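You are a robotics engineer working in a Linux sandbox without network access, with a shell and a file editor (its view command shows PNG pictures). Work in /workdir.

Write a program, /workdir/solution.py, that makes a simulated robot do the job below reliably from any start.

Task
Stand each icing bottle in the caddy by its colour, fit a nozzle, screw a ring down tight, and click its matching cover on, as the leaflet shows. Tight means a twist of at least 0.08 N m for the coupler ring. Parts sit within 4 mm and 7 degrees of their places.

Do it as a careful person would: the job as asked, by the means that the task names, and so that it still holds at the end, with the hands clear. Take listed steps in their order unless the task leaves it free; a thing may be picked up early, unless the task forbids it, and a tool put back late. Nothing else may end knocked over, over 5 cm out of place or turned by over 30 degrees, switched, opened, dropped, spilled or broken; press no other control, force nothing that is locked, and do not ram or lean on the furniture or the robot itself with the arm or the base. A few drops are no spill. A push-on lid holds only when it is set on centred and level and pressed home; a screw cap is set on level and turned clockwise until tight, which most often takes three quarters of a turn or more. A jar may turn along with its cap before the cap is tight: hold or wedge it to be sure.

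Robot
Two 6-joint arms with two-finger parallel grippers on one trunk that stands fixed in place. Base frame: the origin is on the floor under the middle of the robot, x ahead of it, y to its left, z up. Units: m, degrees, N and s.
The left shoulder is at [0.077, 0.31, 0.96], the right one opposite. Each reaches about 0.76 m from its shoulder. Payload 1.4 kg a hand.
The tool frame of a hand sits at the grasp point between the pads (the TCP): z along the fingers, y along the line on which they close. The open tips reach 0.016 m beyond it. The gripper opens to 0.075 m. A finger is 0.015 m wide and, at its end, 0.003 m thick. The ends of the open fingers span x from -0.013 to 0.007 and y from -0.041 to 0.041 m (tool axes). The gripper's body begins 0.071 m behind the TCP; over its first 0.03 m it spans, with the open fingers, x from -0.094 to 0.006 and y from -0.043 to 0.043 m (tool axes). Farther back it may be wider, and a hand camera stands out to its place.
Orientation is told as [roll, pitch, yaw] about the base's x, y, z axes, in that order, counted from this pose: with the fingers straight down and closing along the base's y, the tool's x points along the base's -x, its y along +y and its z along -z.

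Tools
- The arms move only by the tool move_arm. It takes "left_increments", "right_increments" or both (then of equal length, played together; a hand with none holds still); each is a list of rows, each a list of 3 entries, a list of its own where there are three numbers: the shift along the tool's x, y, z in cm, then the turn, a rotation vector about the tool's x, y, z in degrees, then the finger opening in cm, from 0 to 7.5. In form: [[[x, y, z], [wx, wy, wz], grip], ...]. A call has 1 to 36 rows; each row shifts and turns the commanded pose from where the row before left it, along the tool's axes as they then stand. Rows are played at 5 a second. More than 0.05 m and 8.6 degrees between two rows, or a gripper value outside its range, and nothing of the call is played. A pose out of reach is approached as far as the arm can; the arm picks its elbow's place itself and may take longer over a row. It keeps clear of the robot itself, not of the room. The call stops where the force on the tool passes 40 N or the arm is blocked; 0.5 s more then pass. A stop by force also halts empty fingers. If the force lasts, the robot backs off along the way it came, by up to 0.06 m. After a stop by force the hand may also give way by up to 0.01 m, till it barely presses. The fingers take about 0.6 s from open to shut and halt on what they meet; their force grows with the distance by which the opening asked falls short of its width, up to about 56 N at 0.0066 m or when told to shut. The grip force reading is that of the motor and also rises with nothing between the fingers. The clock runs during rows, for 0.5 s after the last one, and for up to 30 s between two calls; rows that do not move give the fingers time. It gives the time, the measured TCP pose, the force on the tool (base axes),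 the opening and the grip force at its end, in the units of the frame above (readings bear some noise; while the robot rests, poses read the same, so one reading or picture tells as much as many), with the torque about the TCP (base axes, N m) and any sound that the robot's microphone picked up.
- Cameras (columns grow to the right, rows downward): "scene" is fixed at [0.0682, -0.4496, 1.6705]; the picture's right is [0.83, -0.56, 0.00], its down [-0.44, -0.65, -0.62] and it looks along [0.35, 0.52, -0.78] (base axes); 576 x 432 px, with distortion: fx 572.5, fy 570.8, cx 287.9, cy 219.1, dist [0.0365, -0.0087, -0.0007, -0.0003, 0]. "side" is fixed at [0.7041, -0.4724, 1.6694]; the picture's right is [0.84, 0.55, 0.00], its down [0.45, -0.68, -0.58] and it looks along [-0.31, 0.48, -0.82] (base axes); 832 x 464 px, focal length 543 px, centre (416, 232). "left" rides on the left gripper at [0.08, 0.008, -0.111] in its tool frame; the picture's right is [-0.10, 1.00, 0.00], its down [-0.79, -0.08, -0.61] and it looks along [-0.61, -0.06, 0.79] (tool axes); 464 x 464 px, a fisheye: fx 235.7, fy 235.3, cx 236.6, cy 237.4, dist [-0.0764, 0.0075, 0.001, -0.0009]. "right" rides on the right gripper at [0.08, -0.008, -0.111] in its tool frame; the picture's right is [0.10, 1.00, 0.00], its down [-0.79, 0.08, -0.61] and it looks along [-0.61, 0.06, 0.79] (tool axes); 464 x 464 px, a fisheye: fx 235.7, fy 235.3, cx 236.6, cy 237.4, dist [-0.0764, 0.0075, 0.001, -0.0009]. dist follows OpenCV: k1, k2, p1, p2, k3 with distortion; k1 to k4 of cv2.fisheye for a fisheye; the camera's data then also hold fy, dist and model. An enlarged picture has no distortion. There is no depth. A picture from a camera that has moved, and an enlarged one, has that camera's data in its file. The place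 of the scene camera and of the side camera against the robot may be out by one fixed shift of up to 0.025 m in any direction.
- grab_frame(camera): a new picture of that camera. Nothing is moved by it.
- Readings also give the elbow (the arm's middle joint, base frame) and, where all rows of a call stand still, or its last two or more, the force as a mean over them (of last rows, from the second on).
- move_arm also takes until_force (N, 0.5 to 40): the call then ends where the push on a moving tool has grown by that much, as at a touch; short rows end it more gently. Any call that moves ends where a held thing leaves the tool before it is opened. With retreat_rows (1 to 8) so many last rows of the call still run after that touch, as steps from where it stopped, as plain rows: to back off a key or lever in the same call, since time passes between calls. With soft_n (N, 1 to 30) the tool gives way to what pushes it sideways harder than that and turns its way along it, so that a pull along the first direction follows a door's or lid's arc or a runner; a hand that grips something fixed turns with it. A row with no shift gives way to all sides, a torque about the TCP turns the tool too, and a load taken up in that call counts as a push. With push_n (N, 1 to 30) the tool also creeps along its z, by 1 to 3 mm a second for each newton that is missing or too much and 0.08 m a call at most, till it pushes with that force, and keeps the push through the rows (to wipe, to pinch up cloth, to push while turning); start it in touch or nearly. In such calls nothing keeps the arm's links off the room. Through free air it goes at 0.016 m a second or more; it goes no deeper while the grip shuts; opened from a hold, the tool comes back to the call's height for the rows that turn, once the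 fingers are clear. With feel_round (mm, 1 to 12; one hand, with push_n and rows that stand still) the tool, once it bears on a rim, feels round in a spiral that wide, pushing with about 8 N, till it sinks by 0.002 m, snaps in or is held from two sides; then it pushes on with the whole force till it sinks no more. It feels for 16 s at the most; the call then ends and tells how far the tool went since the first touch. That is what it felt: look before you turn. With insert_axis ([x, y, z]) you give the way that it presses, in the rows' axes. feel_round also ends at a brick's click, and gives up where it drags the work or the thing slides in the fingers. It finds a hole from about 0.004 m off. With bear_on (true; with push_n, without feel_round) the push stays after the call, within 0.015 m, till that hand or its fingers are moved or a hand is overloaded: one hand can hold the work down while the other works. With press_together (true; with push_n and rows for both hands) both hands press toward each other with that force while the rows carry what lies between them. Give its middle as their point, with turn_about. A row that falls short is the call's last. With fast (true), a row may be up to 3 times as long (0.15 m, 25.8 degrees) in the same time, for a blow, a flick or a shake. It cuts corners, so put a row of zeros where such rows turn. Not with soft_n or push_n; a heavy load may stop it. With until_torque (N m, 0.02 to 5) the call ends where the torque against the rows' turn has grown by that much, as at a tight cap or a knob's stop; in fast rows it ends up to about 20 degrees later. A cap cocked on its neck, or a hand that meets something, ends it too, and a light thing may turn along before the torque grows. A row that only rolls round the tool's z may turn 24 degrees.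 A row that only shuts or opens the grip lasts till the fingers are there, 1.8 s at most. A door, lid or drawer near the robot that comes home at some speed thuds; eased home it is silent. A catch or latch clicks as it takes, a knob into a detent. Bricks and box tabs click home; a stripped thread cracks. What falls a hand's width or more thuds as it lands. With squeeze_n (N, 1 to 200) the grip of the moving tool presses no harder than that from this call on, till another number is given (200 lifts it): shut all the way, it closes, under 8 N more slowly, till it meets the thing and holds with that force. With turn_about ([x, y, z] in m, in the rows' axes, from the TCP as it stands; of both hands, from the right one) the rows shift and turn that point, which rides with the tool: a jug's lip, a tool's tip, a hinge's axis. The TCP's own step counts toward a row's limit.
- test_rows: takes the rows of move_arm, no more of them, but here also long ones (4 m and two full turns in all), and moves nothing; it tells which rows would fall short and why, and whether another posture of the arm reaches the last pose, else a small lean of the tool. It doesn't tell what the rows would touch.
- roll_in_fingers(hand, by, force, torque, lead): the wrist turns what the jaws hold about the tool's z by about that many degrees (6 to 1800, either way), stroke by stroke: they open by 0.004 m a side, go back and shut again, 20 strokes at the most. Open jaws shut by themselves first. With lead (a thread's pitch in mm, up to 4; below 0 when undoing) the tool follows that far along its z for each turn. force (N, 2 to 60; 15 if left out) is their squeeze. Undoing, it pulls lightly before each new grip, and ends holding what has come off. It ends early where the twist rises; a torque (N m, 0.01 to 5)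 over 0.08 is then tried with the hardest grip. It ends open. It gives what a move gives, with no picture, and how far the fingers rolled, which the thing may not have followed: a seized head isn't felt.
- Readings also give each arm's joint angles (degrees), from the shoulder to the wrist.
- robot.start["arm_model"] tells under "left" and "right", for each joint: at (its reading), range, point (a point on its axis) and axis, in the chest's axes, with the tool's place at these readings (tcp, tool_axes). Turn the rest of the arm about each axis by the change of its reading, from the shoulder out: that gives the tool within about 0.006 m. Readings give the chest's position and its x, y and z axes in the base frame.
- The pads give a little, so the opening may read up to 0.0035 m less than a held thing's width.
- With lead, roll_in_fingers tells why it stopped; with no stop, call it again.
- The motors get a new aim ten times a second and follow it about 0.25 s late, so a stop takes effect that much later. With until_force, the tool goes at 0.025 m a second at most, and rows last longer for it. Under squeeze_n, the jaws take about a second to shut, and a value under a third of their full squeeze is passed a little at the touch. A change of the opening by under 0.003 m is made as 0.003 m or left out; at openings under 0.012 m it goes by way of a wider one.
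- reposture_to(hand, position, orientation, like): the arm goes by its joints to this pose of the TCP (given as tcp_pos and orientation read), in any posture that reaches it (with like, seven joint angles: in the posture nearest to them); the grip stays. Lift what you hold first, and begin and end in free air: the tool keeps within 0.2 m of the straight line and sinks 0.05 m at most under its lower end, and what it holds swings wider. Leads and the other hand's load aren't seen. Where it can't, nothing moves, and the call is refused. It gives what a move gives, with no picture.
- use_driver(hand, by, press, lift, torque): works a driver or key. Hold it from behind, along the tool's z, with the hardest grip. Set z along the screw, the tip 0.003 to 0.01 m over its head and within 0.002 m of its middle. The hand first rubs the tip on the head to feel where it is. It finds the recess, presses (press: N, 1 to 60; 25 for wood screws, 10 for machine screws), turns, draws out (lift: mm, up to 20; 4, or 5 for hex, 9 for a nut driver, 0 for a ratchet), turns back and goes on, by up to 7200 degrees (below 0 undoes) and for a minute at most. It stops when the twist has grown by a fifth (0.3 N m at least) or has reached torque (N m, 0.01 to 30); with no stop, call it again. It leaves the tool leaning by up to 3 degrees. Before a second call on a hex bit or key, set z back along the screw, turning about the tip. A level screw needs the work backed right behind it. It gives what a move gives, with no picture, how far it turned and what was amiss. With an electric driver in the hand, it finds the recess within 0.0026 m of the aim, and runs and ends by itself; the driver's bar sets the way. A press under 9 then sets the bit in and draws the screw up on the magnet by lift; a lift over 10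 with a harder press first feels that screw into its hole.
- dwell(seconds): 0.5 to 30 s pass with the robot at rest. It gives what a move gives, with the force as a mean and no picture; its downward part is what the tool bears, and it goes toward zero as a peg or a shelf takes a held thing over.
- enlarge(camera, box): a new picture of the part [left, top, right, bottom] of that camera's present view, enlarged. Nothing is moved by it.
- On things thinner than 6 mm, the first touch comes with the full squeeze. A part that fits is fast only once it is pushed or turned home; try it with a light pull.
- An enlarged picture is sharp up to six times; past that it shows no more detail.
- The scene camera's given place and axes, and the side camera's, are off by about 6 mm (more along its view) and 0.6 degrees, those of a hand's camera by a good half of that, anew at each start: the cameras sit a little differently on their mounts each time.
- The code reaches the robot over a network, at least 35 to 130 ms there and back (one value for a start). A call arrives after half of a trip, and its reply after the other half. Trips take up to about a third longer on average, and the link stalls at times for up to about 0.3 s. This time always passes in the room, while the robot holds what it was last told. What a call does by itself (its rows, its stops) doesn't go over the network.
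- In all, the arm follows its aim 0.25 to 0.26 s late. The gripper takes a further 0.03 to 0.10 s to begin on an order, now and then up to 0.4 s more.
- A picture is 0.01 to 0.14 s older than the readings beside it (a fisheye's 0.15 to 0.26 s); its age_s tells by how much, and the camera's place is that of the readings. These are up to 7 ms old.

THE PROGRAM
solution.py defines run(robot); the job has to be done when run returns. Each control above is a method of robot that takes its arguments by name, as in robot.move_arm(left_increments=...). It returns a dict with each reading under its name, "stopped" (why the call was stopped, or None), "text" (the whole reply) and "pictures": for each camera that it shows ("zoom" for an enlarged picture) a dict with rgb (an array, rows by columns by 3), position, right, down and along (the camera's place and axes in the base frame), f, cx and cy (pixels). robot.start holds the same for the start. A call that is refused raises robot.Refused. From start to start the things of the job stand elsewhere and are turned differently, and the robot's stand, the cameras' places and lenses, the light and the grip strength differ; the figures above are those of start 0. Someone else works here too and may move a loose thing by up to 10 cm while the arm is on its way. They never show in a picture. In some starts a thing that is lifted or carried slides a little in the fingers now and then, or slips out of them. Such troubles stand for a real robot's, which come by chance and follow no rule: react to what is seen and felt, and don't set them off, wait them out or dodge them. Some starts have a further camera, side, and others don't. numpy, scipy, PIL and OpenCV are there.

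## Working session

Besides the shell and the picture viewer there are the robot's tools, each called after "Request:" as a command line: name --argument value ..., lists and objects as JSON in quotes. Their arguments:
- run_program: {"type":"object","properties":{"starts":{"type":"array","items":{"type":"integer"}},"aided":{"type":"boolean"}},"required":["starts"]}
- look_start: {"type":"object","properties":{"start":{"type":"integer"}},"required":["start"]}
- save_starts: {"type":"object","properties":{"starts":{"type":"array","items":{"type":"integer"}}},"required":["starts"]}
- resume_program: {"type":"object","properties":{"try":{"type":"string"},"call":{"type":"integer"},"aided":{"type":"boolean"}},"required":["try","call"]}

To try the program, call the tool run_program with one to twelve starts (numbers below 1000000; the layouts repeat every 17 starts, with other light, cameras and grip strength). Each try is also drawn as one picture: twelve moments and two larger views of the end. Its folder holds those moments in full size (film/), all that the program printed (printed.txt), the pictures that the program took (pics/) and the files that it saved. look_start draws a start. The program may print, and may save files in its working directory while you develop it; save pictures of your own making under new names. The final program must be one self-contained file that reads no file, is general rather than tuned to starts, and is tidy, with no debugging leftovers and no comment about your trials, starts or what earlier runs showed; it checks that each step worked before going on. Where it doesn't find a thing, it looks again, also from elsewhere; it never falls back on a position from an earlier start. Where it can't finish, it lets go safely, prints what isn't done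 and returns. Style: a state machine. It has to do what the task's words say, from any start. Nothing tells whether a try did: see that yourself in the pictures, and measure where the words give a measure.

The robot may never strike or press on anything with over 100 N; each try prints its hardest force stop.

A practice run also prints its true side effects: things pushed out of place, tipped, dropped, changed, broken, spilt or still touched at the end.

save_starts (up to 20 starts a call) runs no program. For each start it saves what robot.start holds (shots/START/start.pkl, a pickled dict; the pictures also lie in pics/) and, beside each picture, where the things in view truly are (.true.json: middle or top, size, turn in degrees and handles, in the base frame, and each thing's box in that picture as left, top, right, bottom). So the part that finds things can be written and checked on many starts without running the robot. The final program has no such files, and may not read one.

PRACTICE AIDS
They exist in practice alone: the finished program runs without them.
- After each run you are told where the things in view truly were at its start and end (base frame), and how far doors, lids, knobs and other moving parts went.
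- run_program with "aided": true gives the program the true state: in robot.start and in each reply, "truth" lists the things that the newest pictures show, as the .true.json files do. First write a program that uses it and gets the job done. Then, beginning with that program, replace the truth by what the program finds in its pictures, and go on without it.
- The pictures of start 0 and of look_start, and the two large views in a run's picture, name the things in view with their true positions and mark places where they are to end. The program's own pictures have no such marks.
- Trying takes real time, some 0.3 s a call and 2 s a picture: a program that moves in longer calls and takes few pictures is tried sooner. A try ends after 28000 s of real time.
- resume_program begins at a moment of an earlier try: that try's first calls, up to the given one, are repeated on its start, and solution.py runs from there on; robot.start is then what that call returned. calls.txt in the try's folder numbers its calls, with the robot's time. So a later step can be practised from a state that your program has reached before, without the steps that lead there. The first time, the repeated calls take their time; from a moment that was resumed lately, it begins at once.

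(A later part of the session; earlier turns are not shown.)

```bash
cd /workdir && sed -n 1,300p src/g_job.py
```

```text
# ---------------------------------------------------------------- the job

class Job:
    """The state machine. Each state is a method that does one step, checks it and returns the next state."""

    OUTLOOKS = (("left", [0.30, 0.33, 0.95], 0, 22), ("left", [0.38, 0.18, 0.96], -10, 30),
                ("right", [0.33, -0.20, 0.95], 15, 24))
    PITCH, THREAD = 2.5 * MM, 900 * DEG
    RING_DOWN = 74 * MM
    AMPLE_MARGIN = 3.5 * DEG
    AIMS = np.array([0, 0, 0, -2, 2]) * MM                  # outwards from the place, at each try
    SWINGS = np.array([0, 0, 30, -30, 0, 60, -60]) * DEG    # of the hand from the arm's bearing, at each try
    SEARCH_SWINGS = np.array([0, 50, -50]) * DEG            # the same, at each round of a search
    MOST_TRIES, MOST_TROUBLES = 12, 60

    def __init__(self, robot):
        self.world = World(robot)
        self.arm = self.world.left
        self.spotter = self.part = self.grasp = self.pinch = self.spot = self.step = None
        self.tries, self.searches, self.rightings, self.turned = Counter(), Counter(), Counter(), Counter()
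        self.parked = set()
        self.troubles, self.failures, self.hint = 0, 0, None

    def run(self):
        state = self.survey
        while state:
            try:
                state = state()
            except (Trouble, ValueError, cv2.error) as trouble:
                print(f"{state.__name__}: {trouble}")
                self.troubles += 1
                self.tries[self.step] += 1
                state = self.recover if self.troubles < self.MOST_TROUBLES + self.MOST_TRIES else self.finish

    # ---- what stands where

    def seated(self, shape, colour):
        """The part of that shape that sits on the stack of that colour, or None."""
        if shape is BOTTLE:
            return next((t for t in self.world.parts if t.holder is self.world.caddy and t.colour == colour), None)
        bottle = self.seated(BOTTLE, colour)
        return next((t for t in self.world.parts if bottle and t.holder is bottle and t.shape is shape), None)

    def done(self, shape, colour):
        part = self.seated(shape, colour)
        return part is not None and (part.fast or shape in (BOTTLE, NOZZLE))

    def open_steps(self):
        """The steps of the leaflet's earliest stage that are still to be done and can be."""
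        colours = range(4)
        for shape in PARTS:
            steps = [(shape, c) for c in colours if not self.done(shape, c) and self.tries[shape, c] < self.MOST_TRIES]
            if steps:
                return steps
            colours = [c for c in colours if self.done(shape, c)]
        return []

    def seat_of(self, shape, colour):
        """What carries the part of that step, and the part's place on it."""
        if shape is BOTTLE:
            return self.world.caddy, Pose([CADDY.HOLES[colour], 0, CADDY.FLOOR])
        return self.seated(BOTTLE, colour), Pose(UP * PARTS[shape].seat)

    def seat_site(self, shape, colour):
        carrier, place = self.seat_of(shape, colour)
        if not carrier.known:
            raise Trouble("the caddy is not where it was")
        return Site(shape, carrier.pose @ place, PARTS[shape].entry + 12 * MM, 30 if shape is COVER else 0)

    def destination(self):
        return self.spot or self.seat_site(*self.step)

    @staticmethod
    def site_of(part, pinch=None):
        if not part.known:
            raise Trouble(f"the {part} is not where it was")
        return Site(part.shape, part.pose, push=24 if part.holder else 0, wary=part.fallen, pinch=pinch)

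    # ---- moving and looking

    def planner(self, *least_margin):
        """A planner that comes from another side when the step has failed more than once."""
        return Planner(self.world, *least_margin, liked_swing=self.SWINGS[self.tries[self.step] % len(self.SWINGS)])

    def travel(self, arm, goal):
        """Takes one arm over the goal at travelling height, with the other one out of its way."""
        self.park(self.world.other(arm))
        self.parked.discard(arm)
        self.arm, self.spotter = arm, None
        arm.go(*Planner(self.world).route(arm, goal), rest=1)

    def park(self, arm):
        if arm not in self.parked:
            goal = hand_at([0.25, 0.46 * arm.sign, 0.96], attitude(0, 8 * DEG))
            arm.go(*Planner(self.world).route(arm, goal))
            self.parked.add(arm)

    def watch(self, point):
        """Sets the idle hand where its camera sees the point from the side, past its own fingers."""
        arm = self.world.other(self.arm)
        pinch = np.array([0.25, arm.sign * np.clip(arm.sign * point[1] + 0.36, 0.2, 0.46), 0.94])
        yaw = heading(point - pinch + [0.09, 0, 0]) + arm.sign * 40 * DEG
        self.parked.discard(arm)
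        arm.grip = 0.015
        arm.go(*Planner(self.world).route(arm, hand_at(pinch, attitude(yaw, 10 * DEG))), rest=1)
        self.spotter = arm

    def overlook(self, point, swing=0.0):
        """Puts the nearer hand's camera where it sees that point well, swung round it by that much if it can be."""
        arm = min(self.world.arms, key=lambda arm: arm.range(point) + (0 if arm is self.arm else 0.08))
        reach, yaw = np.clip(arm.range(point) - 0.09, 0.19, 0.46), arm.bearing(point)
        pinch = np.r_[(arm.chain.base + reach * flat(yaw))[:2], TRAVEL_Z + 0.01]
        pinch[0], arm.grip = max(pinch[0], 0.2), 0.075
        goal = hand_at(pinch, attitude(yaw, np.interp(reach, [0.19, 0.3, 0.46], [5, 22, 30]) * DEG))
        aside = goal.turned(swing * UP, point)
        self.travel(arm, aside if aside.p[0] > 0.2 and arm.margin(aside) > self.AMPLE_MARGIN else goal)
        return arm

    def look(self, point, radius, *needed):
        """Enlarged pictures round the point, which have to show the needed things. Tells how each thing fared."""
        outcomes = defaultdict(lambda: HIDDEN)
        for arm in filter(None, (self.arm, self.spotter)):
            for thing, outcome in self.world.see_all(arm, arm.photograph(point, radius)).items():
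                if outcomes[thing] == HIDDEN:
                    outcomes[thing] = outcome
        for thing in needed:
            if outcomes[thing] != SEEN:
                raise Trouble(f"the {thing} is not seen where it should be")
        return outcomes

    def glide(self, pose_at, start, end, step=4 * MM, true_to=None):
        """Moves through pose_at(gap) in small steps. Returns the gap that is left if something is in the way."""
        arm = self.arm
        for gap in np.linspace(start, end, int(np.ceil((start - end) / step - 0.01)) + 1)[1:]:
            if not arm.go(pose_at(gap), step=0.006):
                return (arm.pose.p - pose_at(0).p) @ unit(pose_at(1).p - pose_at(0).p)
        for _ in range(3 if true_to else 0):
            miss = arm.pose.apply(PINCH) - pose_at(end).apply(PINCH)
            if np.linalg.norm(miss * [1, 1, 0.4]) < true_to or not arm.go(pose_at(end)):
                break
        return None

    def sink(self, pose_at, gap):
        """Lowers the hand through pose_at(gap) till it is down or held up. Returns the gap that is left."""
        arm = self.arm
        while True:
            gap -= 3 * MM
            arm.follow(arm.readings_for([pose_at(gap)]), step=0.006)
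            left = (arm.pose.apply(PINCH) - pose_at(0).apply(PINCH))[2]
            if left < 1.4 * MM:
                return left
            if arm.blocked or left - gap > 6.5 * MM:
                arm.follow(arm.readings_for([pose_at(left)]), step=0.008)
                return left

    def holds(self):
        return -3.8 * MM < self.arm.opening - self.pinch.width < 1.0 * MM

    def check_hold(self):
        if not self.holds():
            raise Trouble(f"the {self.part} is not between the fingers")

    # ---- states: finding things and choosing the next step

    def survey(self):
        world = self.world
        for side, pinch, yaw, tilt in self.OUTLOOKS:
            arm = getattr(world, side)
            arm.grip = 0.075
            self.travel(arm, hand_at(pinch, attitude(yaw * DEG, tilt * DEG)))
            picture = arm.photograph()
            world.take_in(arm, picture)
        self.hint = world.small_parts_hint(arm, picture)
        return self.choose

    def likely_place(self, thing):
        """Where to begin looking: where the thing was last, or among its like."""
        for place in reversed(thing.losses):
            if not thing.misled_at(place):
                return place
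        small = thing.shape in (NOZZLE, RING, COVER)
        alike = [t.pose.p for t in self.world.known() if (t.shape in (NOZZLE, RING, COVER)) == small]
        if alike:
            return np.mean(alike, 0)
        return self.hint if small and self.hint is not None else WORK_AREA.mean(0) * [1, 0]

    def sought(self):
        return [thing for thing in self.world.unfound() if self.searches[thing] < len(self.SEARCH_SWINGS)]

    def search(self):
        """Looks the table over, patch by patch, outwards from where the thing is likely to be."""
        world, thing = self.world, self.sought()[0]
        self.searches[thing] += 1
        centre = np.r_[self.likely_place(thing)[:2], TRAY_Z]
        shifts = mesh(np.arange(-4, 5), np.arange(-8, 9), [0]) * 0.14 @ rot(self.searches[thing] * 0.5 * UP)
        patches = [centre + shift for shift in sorted(shifts, key=np.linalg.norm)]
        patches = [np.r_[max(patch[0], 0.27), patch[1:]] for patch in patches if in_work_area(patch)]
        for patch in filter(world.near_table, patches):
            arm = self.overlook(patch, self.SEARCH_SWINGS[self.searches[thing] - 1])
            world.take_in(arm, arm.photograph())
            if thing.shape in (NOZZLE, RING, COVER):
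                world.take_in(arm, arm.photograph(patch, 0.125))
            if thing.anchor is not None:
                self.searches[thing] = 0
                break
        return self.choose

    def choose(self):
        self.step = self.part = self.spot = None
        if self.troubles >= self.MOST_TROUBLES:
            return self.finish
        if self.sought():
            return self.search
        steps = sorted(self.open_steps(), key=self.tries.__getitem__)
        if not steps or not self.world.caddy.known:
            return self.finish
        for self.step in steps:
            self.part = self.seated(*self.step)
            if self.part:
                return self.screw
        shape, colour = self.step = steps[0]
        loose = [t for t in self.world.known() if t.shape is shape and not t.holder]
        pairs = [(step, part) for step in steps for part in loose if part.colour in (None, step[1])]
        if not pairs:
            self.tries[self.step] = self.MOST_TRIES
            raise Trouble(f"no {shape.name} is found for the {COLOUR_NAMES[colour]} stack")
        fallen = {part: step for step, part in reversed(pairs) if part.fallen}
        upright = [(step, part) for step, part in pairs if not part.fallen]
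        if self.plan_righting(fallen, 4) or self.plan_bringing(upright) or self.plan_righting(fallen, self.MOST_TRIES):
            return self.fetch
        for part in loose:
            if part.losses:
                part.lose()
        raise Trouble(f"there is no way to bring a {shape.name} to its place")

    def plan_bringing(self, pairs):
        """Picks one of these steps with its upright part, and a grasp; those far from the right arm come first."""
        targets = {step: self.seat_site(*step) for step, _ in pairs}
        sources = {part: self.site_of(part) for _, part in pairs}
        distance = self.world.right.range
        pairs.sort(key=lambda pair: (self.tries[pair[0]], -distance(targets[pair[0]].foot.p),
                                     -distance(pair[1].pose.p)))
        for planner in (self.planner(self.AMPLE_MARGIN), self.planner()):
            for way in (planner.direct, planner.relay):
                for step, part in pairs:
                    self.grasp, self.spot = way(sources[part], targets[step])
                    if self.grasp:
                        self.step, self.part = step, part
                        return True
        return False

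    def plan_righting(self, fallen, most):
        """Picks a fallen part that has been tried less often than that, a grasp and a spot to turn it at."""
        for part, step in fallen.items():
            if self.rightings[part] < most:
                self.grasp, self.spot = Planner(self.world, self.AMPLE_MARGIN).righting(self.site_of(part))
                if self.grasp:
                    self.step, self.part = step, part
                    self.rightings[part] += 1
                    return True
        return False

    # ---- states: bringing a part

    def reach_for(self):
        """Brings the open fingers round the part, looking three times on the way."""
        part, grasp, world = self.part, self.grasp, self.world
        arm, shape, planned = grasp.arm, part.shape, part.pose
        radius = min(shape.span + 0.02, 0.06)

        def site():
            return self.site_of(part, grasp.pinch)

        def check_site(picture):
            world.take_in(arm, picture)
            moved = np.linalg.norm(site().foot.p - planned.p) > 0.02 or site().foot.axis @ planned.axis < 0.9
            if moved or not Planner(world).rate_yaw(arm, site(), grasp.hold, grasp.yaw):
                raise Trouble(f"the planned grasp no longer suits the {part}")

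        def pose_at(gap):
            return site().tool(grasp.hold, grasp.yaw) @ Pose([0, 0, -gap])

        self.pinch, arm.grip = grasp.pinch, grasp.pinch.opening
        self.travel(arm, site().standoff(grasp.hold, grasp.yaw))
        check_site(arm.photograph() if shape is BOTTLE or part.holder else arm.photograph(part.middle, 0.075))
        if shape is not BOTTLE:
            self.watch(part.middle)
        if not arm.go(site().standoff(grasp.hold, grasp.yaw), step=0.02, rest=1):
            raise Trouble(f"something is in the way over the {part}")
        if part.losses:
            check_site(arm.photograph(part.middle, radius))
        gap = np.linalg.norm(arm.pose.p - pose_at(0).p)
        if self.look(part.middle, radius)[part] != SEEN and not part.holder:
            part.lose()
            raise Trouble(f"the {part} is not where it was")
        left = self.glide(pose_at, gap, 5 * MM, step=9 * MM)
        if left is None:
            if self.look(part.middle, radius)[part] == MISSING:
```

```bash
cd /workdir && sed -n 301,600p src/g_job.py
```

```text
                raise Trouble(f"the {part} is not where it was")
            left = self.glide(pose_at, 5 * MM, 0, step=3 * MM, true_to=1.1 * MM)
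        if left is not None:
            raise Trouble(f"the fingers are held up at the {part}")

    def fetch(self):
        self.reach_for()
        arm, part = self.arm, self.part
        arm.set_grip(0, squeeze_n=PARTS[part.shape].squeeze)
        self.check_hold()
        part.grip(arm, self.world.IN_HAND)
        self.failures, self.world.link.heard = 0, ""
        arm.go(arm.pose.shifted(UP * 0.022), step=0.008, rest=1)
        self.check_hold()
        self.look(part.middle, min(part.shape.span + 0.012, 0.06))
        return self.carry

    def carry(self):
        arm, part, site = self.arm, self.part, self.destination()
        self.grasp = self.planner().grasp(arm, site, part.own)
        if self.grasp is None:
            self.spot = Planner(self.world).resting_place(arm, part)
            if self.spot is None:
                raise Trouble(f"the {part} cannot be set down as it is held")
            return self.carry
        self.travel(arm, site.tool(part.own, self.grasp.yaw).shifted(site.rise * UP))
        self.check_hold()
        self.world.take_in(arm, arm.photograph())
        moved = np.linalg.norm(self.destination().foot.p - site.foot.p) > 0.015
        if moved or not Planner(self.world).rate_yaw(arm, self.destination(), part.own, self.grasp.yaw):
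            raise Trouble(f"the planned way no longer suits the {part}'s place")
        if self.spot:
            return self.set_down
        self.watch(site.foot.p)
        return self.lower

    def lower(self):
        """Lines the held part up with its place by sight and lowers it till it rests there."""
        arm, part, entry = self.arm, self.part, PARTS[self.part.shape].entry
        aim = self.AIMS[self.tries[self.step] % len(self.AIMS)] * flat(self.grasp.yaw)

        def pose_at(gap):
            return self.destination().tool(part.own, self.grasp.yaw).shifted(aim + gap * UP)

        def line_up(gap, *needed):
            for _ in range(3):
                self.check_hold()
                low, high = self.destination().foot.p - UP * 0.02, part.pose.apply(UP * min(part.shape.height, 0.06))
                self.look((low + high) / 2, np.linalg.norm(high - low) / 2 + 0.022, part, *needed)
                miss = arm.pose.apply(PINCH) - pose_at(gap).apply(PINCH)
                if np.linalg.norm(miss[:2]) < 3 * MM or not arm.go(pose_at(gap), step=0.006):
                    break

        gap, left = entry + 14 * MM, None
        if not arm.go(pose_at(gap + 4 * MM), pose_at(gap), step=0.015, rest=1):
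            raise Trouble(f"something is in the way under the {part}")
        line_up(gap, self.seat_of(*self.step)[0])
        for stop in [entry + 5 * MM] + [12 * MM] * int(entry > 30 * MM):
            left = self.glide(pose_at, gap, stop, step=3.5 * MM) if left is None else left
            if left is None:
                line_up(stop)
                gap = stop - 3 * MM
                left = self.glide(pose_at, stop, gap, true_to=1.0 * MM)
        left = self.sink(pose_at, gap) if left is None else left
        if left > 3.5 * MM:
            raise Trouble(f"the {part} is held up {left / MM:.0f} mm over its place")
        return self.press if part.shape is COVER else self.release

    def set_down(self):
        """Lowers the held part onto the free spot till it rests there, to be taken anew."""
        part = self.part

        def pose_at(gap):
            return self.spot.tool(part.own, self.grasp.yaw).shifted(gap * UP)

        if self.arm.go(pose_at(28 * MM), pose_at(24 * MM), step=0.015, rest=1):
            self.look(part.middle, part.shape.span + 0.025)
            self.sink(pose_at, 24 * MM)
        return self.release

    def seat(self):
        """Takes the part to be at its place, which it may have nudged."""
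        carrier, place = self.seat_of(*self.step)
        self.world.caddy.loosen(sigmas(0.7, 0, 0, 0.3))
        carrier.loosen(sigmas(0.7, 0, 0.2, 0))
        self.part.put(place, sigmas(1.3, 1.5, 2.5, 0), carrier)

    def release(self):
        arm, part, site = self.arm, self.part, self.destination()
        hold = part.own
        arm.set_grip(site.pinch.opening)
        if self.spot:
            part.put(site.foot, sigmas(2.5, 0.5, 0.5, 0))
        else:
            self.seat()
        arm.go(arm.pose @ Pose([0, 0, -0.006]), site.standoff(hold, self.grasp.yaw), step=0.012, rest=1)
        if site.wary or abs(site.lean) > 30 * DEG:
            part.lose()
            return self.choose
        return self.inspect

    def inspect(self):
        """Checks that the part stands at its place."""
        part = self.part
        centre = part.middle if self.spot else part.pose.p + UP * (0.035 if part.shape is BOTTLE else -0.004)
        radius = 0.062 if part.shape is BOTTLE else 0.045
        if self.look(centre, radius)[part] != SEEN:
            self.overlook(centre)
            self.watch(centre)
            if self.look(centre, radius)[part] != SEEN and not part.fast:
                part.lose()
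                raise Trouble(f"the {part} is not seen where it was set down")
        if not self.spot:
            carrier, place = self.seat_of(*self.step)
            miss = part.own.p - place.p
            askew = np.linalg.norm(miss[:2]) > 3.2 * MM or abs(miss[2]) > 3 * MM or part.own.axis[2] < np.cos(5.5 * DEG)
            if (askew or part.shape is COVER) and not part.fast:
                part.put(part.pose, sigmas(1.5, 1.5, 2, 0))
                raise Trouble(f"the {part} does not sit right")
            part.put(Pose(np.r_[part.own.p[:2], place.p[2]]), sigmas(0.5, 0.3, 0.4, 0), carrier)
        return self.choose

    # ---- states: fastening

    def bear(self, rest, force, asked):
        """Presses down from that reading till the force is felt, without creeping sideways.

        Returns the force that had to be asked for, and the shift that keeps the hand in its place.
        """
        arm, shift = self.arm, np.zeros(3)
        for _ in range(3):
            arm.follow([arm.pressing(rest.shifted(shift), asked)], step=0.007, rest=1)
            short, creep = force - arm.value("force")[2], arm.creep(rest)
            if short < 2.0 and np.linalg.norm(creep) < 3 * MM:
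                break
            asked, shift = asked + max(short, 0), shift - 0.7 * creep
        return asked, shift

    def press(self):
        """Pushes the held cover straight down, ever harder and with a grip to match, till it clicks."""
        arm, cover = self.arm, self.part
        aim = rest = arm.readings_for([self.destination().tool(cover.own, self.grasp.yaw)])[0]
        for asked in np.arange(4, 46, 3.0):
            force = arm.value("force")[2]
            if self.clicked() or force > 32.5:
                break
            if force > 20:
                arm.set_grip(0, squeeze_n=force + 8)
            if arm.play([arm.pressing(aim, asked)], step=0.004, rest=1):
                break
            aim = aim.shifted(-0.7 * arm.creep(rest))
        arm.play([rest], step=0.006, rest=1)
        if not self.clicked():
            raise Trouble(f"the {cover} does not click")
        return self.release

    def clicked(self):
        """Whether the held part is a cover that has been heard to go home, which makes it fast."""
        self.part.fast = self.part.shape is COVER and not self.spot and "snap" in self.world.link.heard
        return self.part.fast

    def swing(self, start, end):
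        """True tool poses that turn the hand about the ring from one yaw to another."""
        site, count = self.site_of(self.part), int(abs(end - start) / (7.6 * DEG)) + 1
        return [site.tool(self.grasp.hold, yaw) for yaw in np.linspace(start, end, count + 1)[1:]]

    def twist(self, angle, force, asked, **options):
        """One stroke: grips the ring, bears down, turns it clockwise and lets go.

        Returns how far the hand turned, whether the torque stopped it, and the push that had to be asked for.
        """
        arm, ring = self.arm, self.part
        arm.set_grip(0, squeeze_n=200 if force > 15 else 28)
        self.check_hold()
        start, centre = arm.pose, ring.middle
        sink = min(self.PITCH / (2 * np.pi), max(ring.own.p[2] - self.RING_DOWN, 0) / angle) * UP

        def readings_at(turns):
            return arm.readings_for([start.turned(-turn * UP, centre).shifted(-turn * sink) for turn in turns])

        path = readings_at(np.linspace(0, angle, int(angle / (7 * DEG)) + 2))
        asked, shift = self.bear(path[0], force, asked)
        flexed = path[0].twist_to(arm.read)
        stop = arm.play([arm.pressing(read.shifted(shift), asked) for read in path[1:]], **options)
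        if stop and "torque" not in stop:
            raise Trouble(f"the {arm.side} arm stopped: {stop}")
        turned = -rotvec(arm.pose.R @ start.R.T)[2]
        rest = readings_at([turned])[0] if stop else path[-1]
        if stop:
            # The stop makes the flexed hand's reading the command, so the arm springs outwards with the bottle.
            arm.command = rest.nudged(flexed)
            arm.play([rest], step=0.009, rest=1)
            arm.command = arm.read
        arm.play([rest], step=0.009)
        arm.set_grip(self.pinch.width + 11 * MM)
        ring.anchor = ring.anchor.shifted(-turned * sink)
        ring.loosen(sigmas(0.05, 0.3, 0.1, 0))
        ring.holder.loosen(sigmas(0.6, 0, 0.1, 0))
        self.world.caddy.loosen(sigmas(0.5, 0, 0, 0.15))
        return turned, stop is not None, asked

    def screw(self):
        """Runs the ring down its thread, then turns it till it resists, bearing down so that the bottle stays."""
        ring = self.part
        self.grasp, first, last = self.planner(self.AMPLE_MARGIN).stroke(self.site_of(ring))
        if self.grasp is None or first - last < 14 * DEG:
            raise Trouble("no hand can turn the ring")
        self.reach_for()
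        arm, yaw, asked, stops, strokes = self.arm, self.grasp.yaw, {}, 0, 0
        while stops < 3:
            if self.turned[ring] > 2.2 * self.THREAD:
                self.turned[ring] = self.THREAD
                raise Trouble("the ring does not come tight")
            arm.go(*self.swing(yaw, first))
            if strokes % 2:
                self.look(ring.pose.p, 0.04)
            self.glide(lambda gap: self.site_of(ring).tool(self.grasp.hold, first), 0, 0, true_to=1.0 * MM)
            force, options = 12, {}
            if self.turned[ring] > self.THREAD - 70 * DEG:
                force = 20 + 3 * int(np.clip((self.turned[ring] - self.THREAD) / (150 * DEG), 0, 2))
                options = {"until_torque": 0.12 if stops < 2 else 0.26}
            angle = first - last if stops < 2 else min(first - last, 45 * DEG)
            turned, stopped, asked[force] = self.twist(angle, force, asked.get(force, force), **options)
            stops = stops + 1 if stopped or stops == 2 else 0
            self.turned[ring] += turned
            yaw, strokes = first - turned, strokes + 1
        arm.go(*self.swing(yaw, self.grasp.yaw))
        arm.grip = self.pinch.opening
        arm.go(self.site_of(ring).standoff(self.grasp.hold, self.grasp.yaw), step=0.012, rest=1)
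        ring.loosen(sigmas(0.3, 1.5, 2, 0))
        self.look(ring.pose.p, 0.045, ring)
        if ring.own.p[2] > self.RING_DOWN + 2 * MM or ring.own.axis[2] < np.cos(5.5 * DEG):
            raise Trouble("the ring resists before it is down")
        ring.fast = True
        return self.choose

    # ---- states: trouble and the end

    def recover(self):
        """Gets the hand out of whatever went wrong, with the part if it still has it."""
        arm, part, then = self.arm, self.part, self.choose
        arm.play([arm.read], step=0.008)
        if part and part.holder is arm:
            if self.holds():
                if self.clicked():
                    return self.release
                part.loosen(self.world.KNOCK)
                self.failures += 1
                if self.failures >= 2 or self.troubles >= self.MOST_TROUBLES:
                    self.spot = Planner(self.world).resting_place(arm, part)
                if self.failures < self.MOST_TRIES:
                    return self.carry
                arm.play([arm.read.shifted((TABLE_Z - part.pose.p[2]) * UP)], step=0.005, until_force=8)
            if self.over_seat():
                self.seat()
                then = self.inspect
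            else:
                part.lose()
        elif part and part.known and not part.holder:
            part.loosen(sigmas(2, 0.5, 0.5, 0))
        if arm.grip < 0.01 and arm.opening > 3 * MM:
            arm.set_grip(min(arm.opening + 15 * MM, 0.075))
        if arm.pose.p[2] < TRAVEL_Z - 0.02:
            arm.play([arm.read @ Pose([0, 0, -0.03])], step=0.012, rest=1)
        return then

    def over_seat(self):
        """Whether the part was last known to be right over its place, where it may then have dropped."""
        if self.spot or not self.world.caddy.known:
            return False
        return np.linalg.norm((self.part.pose.p - self.destination().foot.p)[:2]) < 0.01

    def finish(self):
        for arm in sorted(self.world.arms, key=lambda arm: arm is not self.arm):
            try:
                self.park(arm)
            except Trouble as trouble:
                print(f"finish: {trouble}")
        undone = [f"{shape.name} of the {COLOUR_NAMES[c]} stack" for shape in PARTS for c in range(4)
                  if not self.done(shape, c)]
        print("Not done: " + ", ".join(undone) if undone else "All four bottles are fitted.")
        return None


def run(robot):
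    Job(robot).run()
```

```bash
cd /workdir && cat src/f_plan.py src/c_filter.py
```

```text
# ---------------------------------------------------------------- choosing arms, grasps and routes

TRAVEL_Z = 0.912


def hand_points(opening):
    """Points over the hand in the tool frame, and the room that each needs."""
    half, balls = opening / MM / 2, []
    for z in np.arange(16, -57, -6):
        thick = np.interp(z, [-56, -30, -10, 0, 16], [26, 15.7, 7.5, 5.7, 3])
        back = min(-7, -8 - 0.92 * (12 - z))
        for x, y in ((6, 0), (6, thick), (back, 2), ((6 + back) / 2, 1 + thick / 2)):
            balls += [(x, half + y, z, 0), (x, -half - y, z, 0)]
    balls += [(x, y, z, 10) for x, y, z in mesh(np.linspace(-85, -3, 6), np.linspace(-34, 34, 5), [-76, -95])]
    balls += [(80, 0, -111, 24), (55, 0, -118, 16), (30, 0, -125, 16)]
    balls += [(-44, 0, -131, 45), (-83, 8, -166, 45), (-46, -9, -240, 45)]
    balls = np.array(balls) * MM
    return balls[:, :3], balls[:, 3] + 1.5 * MM + 0.035 * np.linalg.norm(balls[:, :3] - PINCH, axis=1)


def hold_for(shape, tilt, lean=0, pinch=None):
    """The pose, in the tool frame, of a part that is taken with the hand tilted; its top leans away from the hand."""

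    def lowest(angle):
        return PARTS[shape].toe + (4 * np.cos(angle) + 6.5 * abs(np.sin(angle))) * MM

    stance = shape.leaning(lean)
    point = stance.apply(UP * max((pinch or PARTS[shape].pinch).height, lowest(tilt + lean)))
    point[2] = max(point[2], lowest(tilt))
    return hand_at(point, attitude(0, tilt)).inverse() @ stance


class Site:
    """Where a part's foot is taken from or set down.

    rise: how far it goes straight up from there; push: the force that it takes there; lean: how far its top
    leans away from the hand when it is let go; swings: the hand's headings there, from the arm's bearing;
    wary: whether the hand may only come low over bare table; pinch: how it is taken, if not as usual.
    """

    SWINGS = np.array([0, 15, -15, 30, -30, 45, -45, 60, -60, 80, -80]) * DEG

    def __init__(self, shape, foot, rise=0.022, push=0, lean=0, swings=SWINGS, wary=False, pinch=None):
        self.shape, self.foot, self.rise, self.push = shape, foot, rise, push
        self.lean, self.swings, self.wary, self.pinch = lean, swings, wary, pinch or PARTS[shape].pinch

    def tool(self, hold, yaw):
        across = rot(self.pinch.roll * self.foot.axis) @ flat(yaw + np.pi / 2)
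        ground = Pose(self.foot.p, frame(self.foot.axis, across))
        return ground @ self.shape.leaning(self.lean) @ squared(hold).inverse()

    def standoff(self, hold, yaw):
        """The hand drawn back along its fingers till they are clear of the part."""
        back = self.shape.height - PARTS[self.shape].pinch.height + 16 * MM
        return self.tool(hold, yaw) @ Pose([0, 0, -back])


class Grasp:
    def __init__(self, arm, hold, yaw=0, score=0, pinch=None):
        self.arm, self.hold, self.yaw, self.score, self.pinch = arm, hold, yaw, score, pinch
        self.tilt = np.arctan2(-hold.axis[0], -hold.axis[2])


class Planner:
    """Rates hand poses against the arms' reach and the things as they stand now."""

    TILTS = np.array([16, 8, 24, 0, 31, 37, 42, -9]) * DEG
    FALLEN_TILTS = np.array([50, 44, 40, 35, 30, 22, 10, 0, -12, -24]) * DEG     # with the wrist over the part's top

    def __init__(self, world, least_margin=2 * DEG, liked_swing=0):
        self.world, self.least_margin, self.liked_swing, self.rated = world, least_margin, liked_swing, {}
        self.solids = world.solids(*(part for part in world.parts if part.in_hand))

    def clearance(self, tool, hand, site=None):
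        """The least spare room round the hand. Parts stacked at the site may be touched."""
        points, room = tool.apply(hand[0]), hand[1]
        least = (points[:, 2] - room - TRAY_Z - 5 * MM)[room > 3 * MM].min()
        for shape, pose in self.solids:
            local = pose.local(points)
            near = np.linalg.norm(local - shape.middle, axis=1) < shape.span + room + 0.015
            if shape in PARTS and site and np.linalg.norm((pose.p - site.foot.p)[:2]) < 0.012:
                continue
            near |= shape is LEAFLET
            if near.any():
                least = min(least, (shape.distance(local[near]) - room[near]).min())
        return least

    def rate(self, arm, site, poses, hand):
        """A score of up to 2 for these poses, or None if one of them won't do."""
        margin = room = 1.0
        for pose in poses:
            margin = min(margin, arm.margin(pose, site.push if pose is poses[0] else 0))
            if margin < self.least_margin:
                return None
        for pose in poses + [poses[0].nudged(poses[0].twist_to(poses[-1]) / 2)]:
            room = min(room, self.clearance(pose, hand, site))
            if room < 0:
                return None
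        return min(margin / (14 * DEG), 1) + min(room / (6 * MM), 1)

    def rate_yaw(self, arm, site, hold, yaw):
        tool, (points, room) = site.tool(hold, yaw), hand_points(site.pinch.opening)
        body = tool.apply(points)
        if site.wary and not self.world.bare(body[(room > 0.01) & (body[:, 2] - room < TABLE_Z + 0.05)]).all():
            return None
        return self.rate(arm, site, [tool, tool.shifted(site.rise * UP), site.standoff(hold, yaw)], (points, room))

    def grasp(self, arm, site, hold):
        """The best way to have the part at the site with that hold, or None."""
        best = None
        if arm.range(site.foot.p) < 0.72:
            for swing in sorted(site.swings, key=lambda swing: abs(swing - self.liked_swing)):
                cost = 0.5 * abs(swing - self.liked_swing)
                if best and best.score > 2 - cost:
                    break
                yaw = arm.bearing(site.foot.p) + swing
                score = self.rate_yaw(arm, site, hold, yaw)
                if score is not None and (best is None or score - cost > best.score):
                    best = Grasp(arm, hold, yaw, score - cost, site.pinch)
        return best

    def grasps(self, site):
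        """The best grasp of an upright part at the site for each arm and tilt that has one."""
        if site not in self.rated:
            found = {(arm, tilt): self.grasp(arm, site, hold_for(site.shape, tilt))
                     for arm in self.world.arms for tilt in self.TILTS}
            self.rated[site] = {key: grasp for key, grasp in found.items() if grasp}
        return self.rated[site]

    def direct(self, source, target):
        """The grasp at the source that also serves best at the target, or None; it needs no spot between."""
        options = []
        for (arm, tilt), there in self.grasps(target).items():
            here = self.grasps(source).get((arm, tilt))
            if here:
                score = min(here.score, there.score) + 0.1 * (here.score + there.score) - 0.7 * abs(tilt - 15 * DEG)
                options.append(Grasp(arm, here.hold, here.yaw, score, here.pinch))
        return max(options, key=lambda grasp: grasp.score, default=None), None

    def relay(self, source, target):
        """A grasp at the source, and a free spot from which the part can be taken anew for the target."""
        firsts, seconds = (sorted(self.grasps(site).values(), key=lambda g: -g.score) for site in (source, target))
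        spots = self.world.free_spots()
        options = []
        for first in firsts[:4]:
            for second in seconds[:4]:
                misfit = sum(self.range_misfit(grasp, spots) for grasp in (first, second))
                misfit += 0.1 * np.linalg.norm(spots - source.foot.p, axis=1)
                for spot in spots[np.argsort(misfit)[:12:3]]:
                    site = Site(source.shape, Pose(spot))
                    legs = [self.grasp(grasp.arm, site, grasp.hold) for grasp in (first, second)]
                    if all(legs):
                        options.append((min(grasp.score for grasp in legs + [first, second]), first, site))
                        break
            if options and max(option[0] for option in options) > 1.3:
                break
        return max(options, key=lambda option: option[0], default=(0, None, None))[1:]

    def fallen_grasps(self, site, pinch):
        """The grasps of a fallen part with that pinch. One that lies on its side is taken across its axis."""
        shape, axis, grasps = site.shape, site.foot.axis, []
        shut = hand_points(pinch.width + 4 * MM)[0]
        for side in (1, -1):
            holds = [hold_for(shape, -side * tilt, side * angle_between(UP, axis), pinch) for tilt in self.FALLEN_TILTS]
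            holds = [hold for hold in holds if shape.distance(hold.local(shut)).min() > 0]
            for arm in self.world.arms:
                swings = [wrap(heading(side * axis) - arm.bearing(site.foot.p))] if axis[2] > -0.9 else site.swings
                approach = Site(shape, site.foot, swings=swings, wary=True, pinch=pinch)
                grasps += filter(None, (self.grasp(arm, approach, hold) for hold in holds))
        return grasps

    def righting(self, source):
        """A grasp of a fallen part, and a free spot at which to let it go: upright, or else ready to be turned."""
        shape, fall = source.shape, angle_between(UP, source.foot.axis)
        for pinches in ([source.pinch], PARTS[shape].spares):
            grasps = [grasp for pinch in pinches for grasp in self.fallen_grasps(source, pinch)]
            grasps.sort(key=lambda g: 0.5 * abs(abs(g.tilt) - fall) + 0.03 * pinches.index(g.pinch) - g.score)
            for rest in shape.rests:
                for lean in rest + np.arange(0, 0.75 * shape.topples(rest), 6 * DEG):
                    for grasp in grasps[:20]:
                        near = abs(abs(grasp.tilt) - lean) < 52 * DEG
                        spot = near and self.turning_place(source, grasp, lean, rest > 0)
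                        if spot:
                            return grasp, spot
        return None, None

    def turning_place(self, source, grasp, lean, again):
        """A spot for the part at that lean, with the hand sideways on, where it tilts farthest; or None.

        If the part has to be turned again, there has to be room for that too.
        """
        arm, side, spots = grasp.arm, np.sign(grasp.tilt), self.world.free_spots()
        holds = [grasp.hold] + [hold_for(source.shape, (3 - 38 * side) * DEG, side * lean)] * int(again)
        misfit = np.abs(np.linalg.norm((spots - arm.chain.base)[:, :2], axis=1) - 0.37)
        spots = spots[np.argsort(misfit + 0.1 * np.linalg.norm(spots - source.foot.p, axis=1))[:100:4]]
        for swing in np.array([80, 60, -80, -60]) * np.copysign(DEG, wrap(grasp.yaw - arm.bearing(source.foot.p))):
            for spot in spots:
                site = Site(source.shape, Pose(spot), lean=side * lean, swings=[swing], wary=True)
                if all(self.grasp(arm, site, hold) for hold in holds):
                    return site
        return None

    @staticmethod
    def range_misfit(grasp, spots):
        """How far the spots lie from the range that suits the grasp's tilt."""
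        ranges = np.linalg.norm((spots - grasp.arm.chain.base)[:, :2], axis=1)
        return np.maximum(np.abs(ranges - 0.33 - 0.22 * np.clip(grasp.tilt, -0.16, 0.75)) - 0.05, 0)

    def resting_place(self, arm, part):
        """A free spot at which the arm can stand the part that it holds, leaning as little as may be; or None."""
        spots, grasp = self.world.free_spots(), Grasp(arm, part.own)
        misfit = self.range_misfit(grasp, spots) + 0.1 * np.linalg.norm(spots - part.pose.p, axis=1)
        for lean in np.sign(grasp.tilt) * np.array([0, 7, 14, 21, 35, 50, 90, 140]) * DEG:
            for spot in spots[np.argsort(misfit)[:60:4]]:
                site = Site(part.shape, Pose(spot), lean=lean)
                if self.grasp(arm, site, part.own):
                    return site
        return None

    def stroke(self, site):
        """The grasp that turns a ring farthest at a time with the elbow well bent, and its first and last yaw."""
        step, options = 7.5 * DEG, []
        hand = hand_points(site.pinch.opening)
        for (arm, tilt), grasp in self.grasps(site).items():
            ends, least_bend = [], min(39 * DEG, arm.posture(site.tool(grasp.hold, grasp.yaw))[2] - 7 * DEG)
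            for way in (step, -step):
                yaw = grasp.yaw
                while abs(yaw + way - grasp.yaw) < 62 * DEG:
                    tool = site.tool(grasp.hold, yaw + way)
                    if not self.rate(arm, site, [tool], hand) or arm.posture(tool)[2] < least_bend:
                        break
                    yaw += way
                ends.append(yaw)
            score = min(ends[0] - ends[1], 100 * DEG) + 0.3 * grasp.score - 0.8 * abs(tilt - 10 * DEG)
            options.append((score, grasp, *ends))
        return max(options, key=lambda option: option[0], default=(0, None, 0, 0))[1:]

    # ---- routes

    @staticmethod
    def within_reach(arm, pose):
        """The pose, tilted about the pinch as little as it takes to be in reach; or None."""
        pinch = pose.apply(PINCH)
        outwards = np.cross(flat(arm.bearing(pinch)), UP)
        for tilt in (0, 5, -5, 10, -10, 16, -16, 22, -22, 30, -30, 38):
            tilted = pose.turned(tilt * DEG * outwards, pinch)
            if arm.margin(tilted) > 2.5 * DEG:
                return tilted
        return None

    @staticmethod
    def arc(arm, start, goal, pull):
        """Poses that swing the hand round the arm's post from start to goal, drawn in by pull on the way."""
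        (a, b), base = (pose.apply(PINCH) for pose in (start, goal)), arm.chain.base
        sweep = wrap(arm.bearing(b) - arm.bearing(a))
        twist = rotvec(rot(-sweep * UP) @ goal.R @ start.R.T)
        count = int(max(np.linalg.norm(b - a) / 0.06, np.linalg.norm(twist) / (16 * DEG))) + 1
        poses = []
        for share in np.arange(1, count + 1) / count:
            radius = arm.range(a) + share * (arm.range(b) - arm.range(a)) - pull * np.sin(np.pi * share)
            pinch = base * [1, 1, 0] + radius * flat(arm.bearing(a) + share * sweep)
            pinch[2] = a[2] + share * (b[2] - a[2])
            poses.append(hand_at(pinch, rot(share * sweep * UP) @ rot(share * twist) @ start.R))
        return poses

    def route(self, arm, goal):
        """Poses that lift the hand to travelling height and bring it over the goal."""
        hand = hand_points(arm.grip)
        for part in self.world.parts:
            if part.holder is arm:
                rims = [Edges.circle(UP * z, r, ANY, 0.01).points for r, z in part.shape.outline]
                skin = part.own.apply(np.vstack(rims))
                hand = np.vstack([hand[0], skin]), np.r_[hand[1], np.full(len(skin), 3 * MM)]
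        for extra, pull in ((0, 0), (0, 0.06), (0.025, 0.03), (0.025, 0.12), (0.06, 0.08)):
            start, end = (pose.shifted(UP * max(TRAVEL_Z + extra - pose.apply(PINCH)[2], 0))
                          for pose in (arm.pose, goal))
            climb = start.p - arm.pose.p
            lift = [arm.pose.shifted(share * climb) for share in (0.35, 0.7, 1.0) if climb[2] > 0.004]
            poses = [self.within_reach(arm, pose) for pose in lift + self.arc(arm, start, end, pull)]
            if all(poses) and all(self.clearance(pose, hand) > 0 for pose in poses[len(lift):]):
                return poses
        raise Trouble(f"there is no clear way for the {arm.side} arm")


# ---------------------------------------------------------------- what is known of the arms and things

def sigmas(across, up, lean, spin):
    """Standard deviations of a twist, from mm and degrees."""
    return np.array([across * MM, across * MM, up * MM, lean * DEG, lean * DEG, spin * DEG])


class Belief:
    """One Kalman filter over the arms' errors and the poses of the things."""

    def __init__(self):
        self.x, self.P = np.zeros(0), np.zeros((0, 0))

    def add(self, doubt):
        where = slice(len(self.x), len(self.x) + len(doubt))
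        self.x, self.P = np.pad(self.x, (0, len(doubt))), np.pad(self.P, (0, len(doubt)))
        self.loosen(where, np.diag(doubt))
        return where

    def loosen(self, where, root, keep=1.0):
        """Keeps that share of what is known of these states and adds the covariance root @ root.T."""
        self.x[where] *= keep
        self.P[where, :] *= np.reshape(keep, (-1, 1))
        self.P[:, where] *= keep
        self.P[where, where] += root @ root.T

    def redefine(self, where, H):
        """Lets these states stand for the errors that H draws from the whole state."""
        change = np.eye(len(self.x))
        change[where] = H
        self.x[where], self.P = 0, change @ self.P @ change.T

    def blank(self):
        return np.zeros((6, len(self.x)))

    def update(self, H, fit, floor):
        gain = self.P @ H.T @ np.linalg.inv(np.eye(6) + fit.info @ (H @ self.P @ H.T + floor))
        self.x += gain @ fit.evidence
        self.P -= gain @ fit.info @ H @ self.P
        self.P = (self.P + self.P.T) / 2


class Thing:
    """A thing with an estimated pose, relative to its holder (an arm or another thing) if it has one."""

    def __init__(self, belief, shape, colour=None):
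        self.belief, self.shape, self.colour = belief, shape, colour
        self.where = belief.add(np.zeros(6))
        self.anchor = self.holder = None
        self.fast, self.losses = False, []

    def __str__(self):
        return self.shape.name if self.colour is None else f"{COLOUR_NAMES[self.colour]} {self.shape.name}"

    @property
    def known(self):
        return self.anchor is not None and (not isinstance(self.holder, Thing) or self.holder.known)

    @property
    def in_hand(self):
        return self.holder is not None and not isinstance(self.holder, Thing)

    @property
    def fallen(self):
        return self.pose.axis[2] < np.cos(45 * DEG)

    @property
    def own(self):
        return self.anchor.nudged(self.belief.x[self.where])

    @property
    def pose(self):
        return self.holder.pose @ self.own if self.holder else self.own

    @property
    def middle(self):
        return self.pose.apply(self.shape.middle)

    def root(self, doubt):
        """A square root of the covariance for that doubt; a thing in the hand pivots about the pinch."""
        return twist_map(PINCH, self.anchor.p, self.anchor.R) * doubt if self.in_hand else np.diag(doubt)

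    def put(self, own, doubt, holder=None):
        self.anchor, self.holder = own, holder
        self.belief.loosen(self.where, self.root(doubt), keep=0.0)

    def loosen(self, doubt):
        self.belief.loosen(self.where, self.root(doubt))

    def grip(self, arm, doubt):
        """The closing pads centre the thing between them and square it; what else is known of it stays."""
        pose, tool = self.pose, arm.pose
        apart = self.sensitivity(pose.p) - arm.sensitivity(pose.p)
        self.belief.redefine(self.where, twist_map(pose.p, pose.p, tool.R.T) @ apart)
        hold = tool.inverse() @ pose
        self.anchor, self.holder = squared(Pose(hold.p * [1, 0, 1], turn_onto(UP, hold.axis * [1, 0, 1]))), arm
        self.belief.loosen(self.where, self.root(doubt), keep=np.array([1, 0, 1, 0, 1, 0]))
        self.losses = []

    def lose(self):
        self.losses.append(self.middle)
        self.anchor = self.holder = None
        self.fast = False

    def misled_at(self, point):
        """Whether the thing has been lost there so often that it must be something else that shows there."""
        return sum(np.linalg.norm(place - point) < 0.025 for place in self.losses) >= 3

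    def sensitivity(self, point):
        """How the state moves the thing, as a twist about that point."""
        H = self.holder.sensitivity(point) if self.holder else self.belief.blank()
        H[:, self.where] = twist_map(self.pose.p, point, self.holder.pose.R if self.holder else np.eye(3))
        return H


class Calibration:
    """Where one arm's tool and camera truly are, for given readings."""

    STRAY = sigmas(0.6, 0.6, 0.25, 0.25)

    def __init__(self, belief, chain, mount):
        self.belief, self.chain, self.mount = belief, chain, mount
        self.stand = belief.add(sigmas(6, 6, 1.0, 1.0))
        self.offsets = belief.add(np.array([1.0, 1.0, 1.0, 2.5, 2.0, 2.0]) * DEG)
        self.sag = belief.add(np.array([0.001, 0.1, 0.15, 1.0, 1.0, 0.001]) * DEG)
        self.seat = belief.add(sigmas(2.4, 2.4, 0.35, 0.35))
        belief.loosen(self.seat, np.r_[4 * MM * mount.axis, 0, 0, 0][:, None])
        self.stray = belief.add(self.STRAY)

    def moved(self, change):
        """What the model does not explain is forgotten as the posture changes."""
        keep = np.exp(-np.linalg.norm(change) / 0.8 - 0.01)
        self.belief.loosen(self.stray, np.diag(self.STRAY) * np.sqrt(1 - keep**2), keep)

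    def bend(self, q):
        return self.belief.x[self.offsets] + self.belief.x[self.sag] * self.chain.weight_torque(q)

    def true(self, read, q):
        x, chain = self.belief.x, self.chain
        tool = chain.forward(q + self.bend(q))[0] @ chain.forward(q)[0].inverse() @ read
        return tool.turned(x[self.stand][3:], chain.base).shifted(x[self.stand][:3]).nudged(x[self.stray])

    def posture(self, goal, q):
        """The joint readings, near q, at which the tool is truly at the goal; None if there are none."""
        x = self.belief.x
        plain = goal.nudged(-x[self.stray]).shifted(-x[self.stand][:3]).turned(-x[self.stand][3:], self.chain.base)
        bent = self.chain.solve(plain, q)
        return None if bent is None else bent - self.bend(bent - x[self.offsets])

    def camera(self, tool):
        return tool @ self.mount.nudged(self.belief.x[self.seat])

    def sensitivity(self, tool, q, point):
        H, J = self.belief.blank(), self.chain.jacobian(q, point)
        H[:, self.stand] = twist_map(self.chain.base, point)
        H[:, self.offsets] = J
        H[:, self.sag] = J * self.chain.weight_torque(q)
        H[:, self.stray] = twist_map(tool.p, point)
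        return H
```

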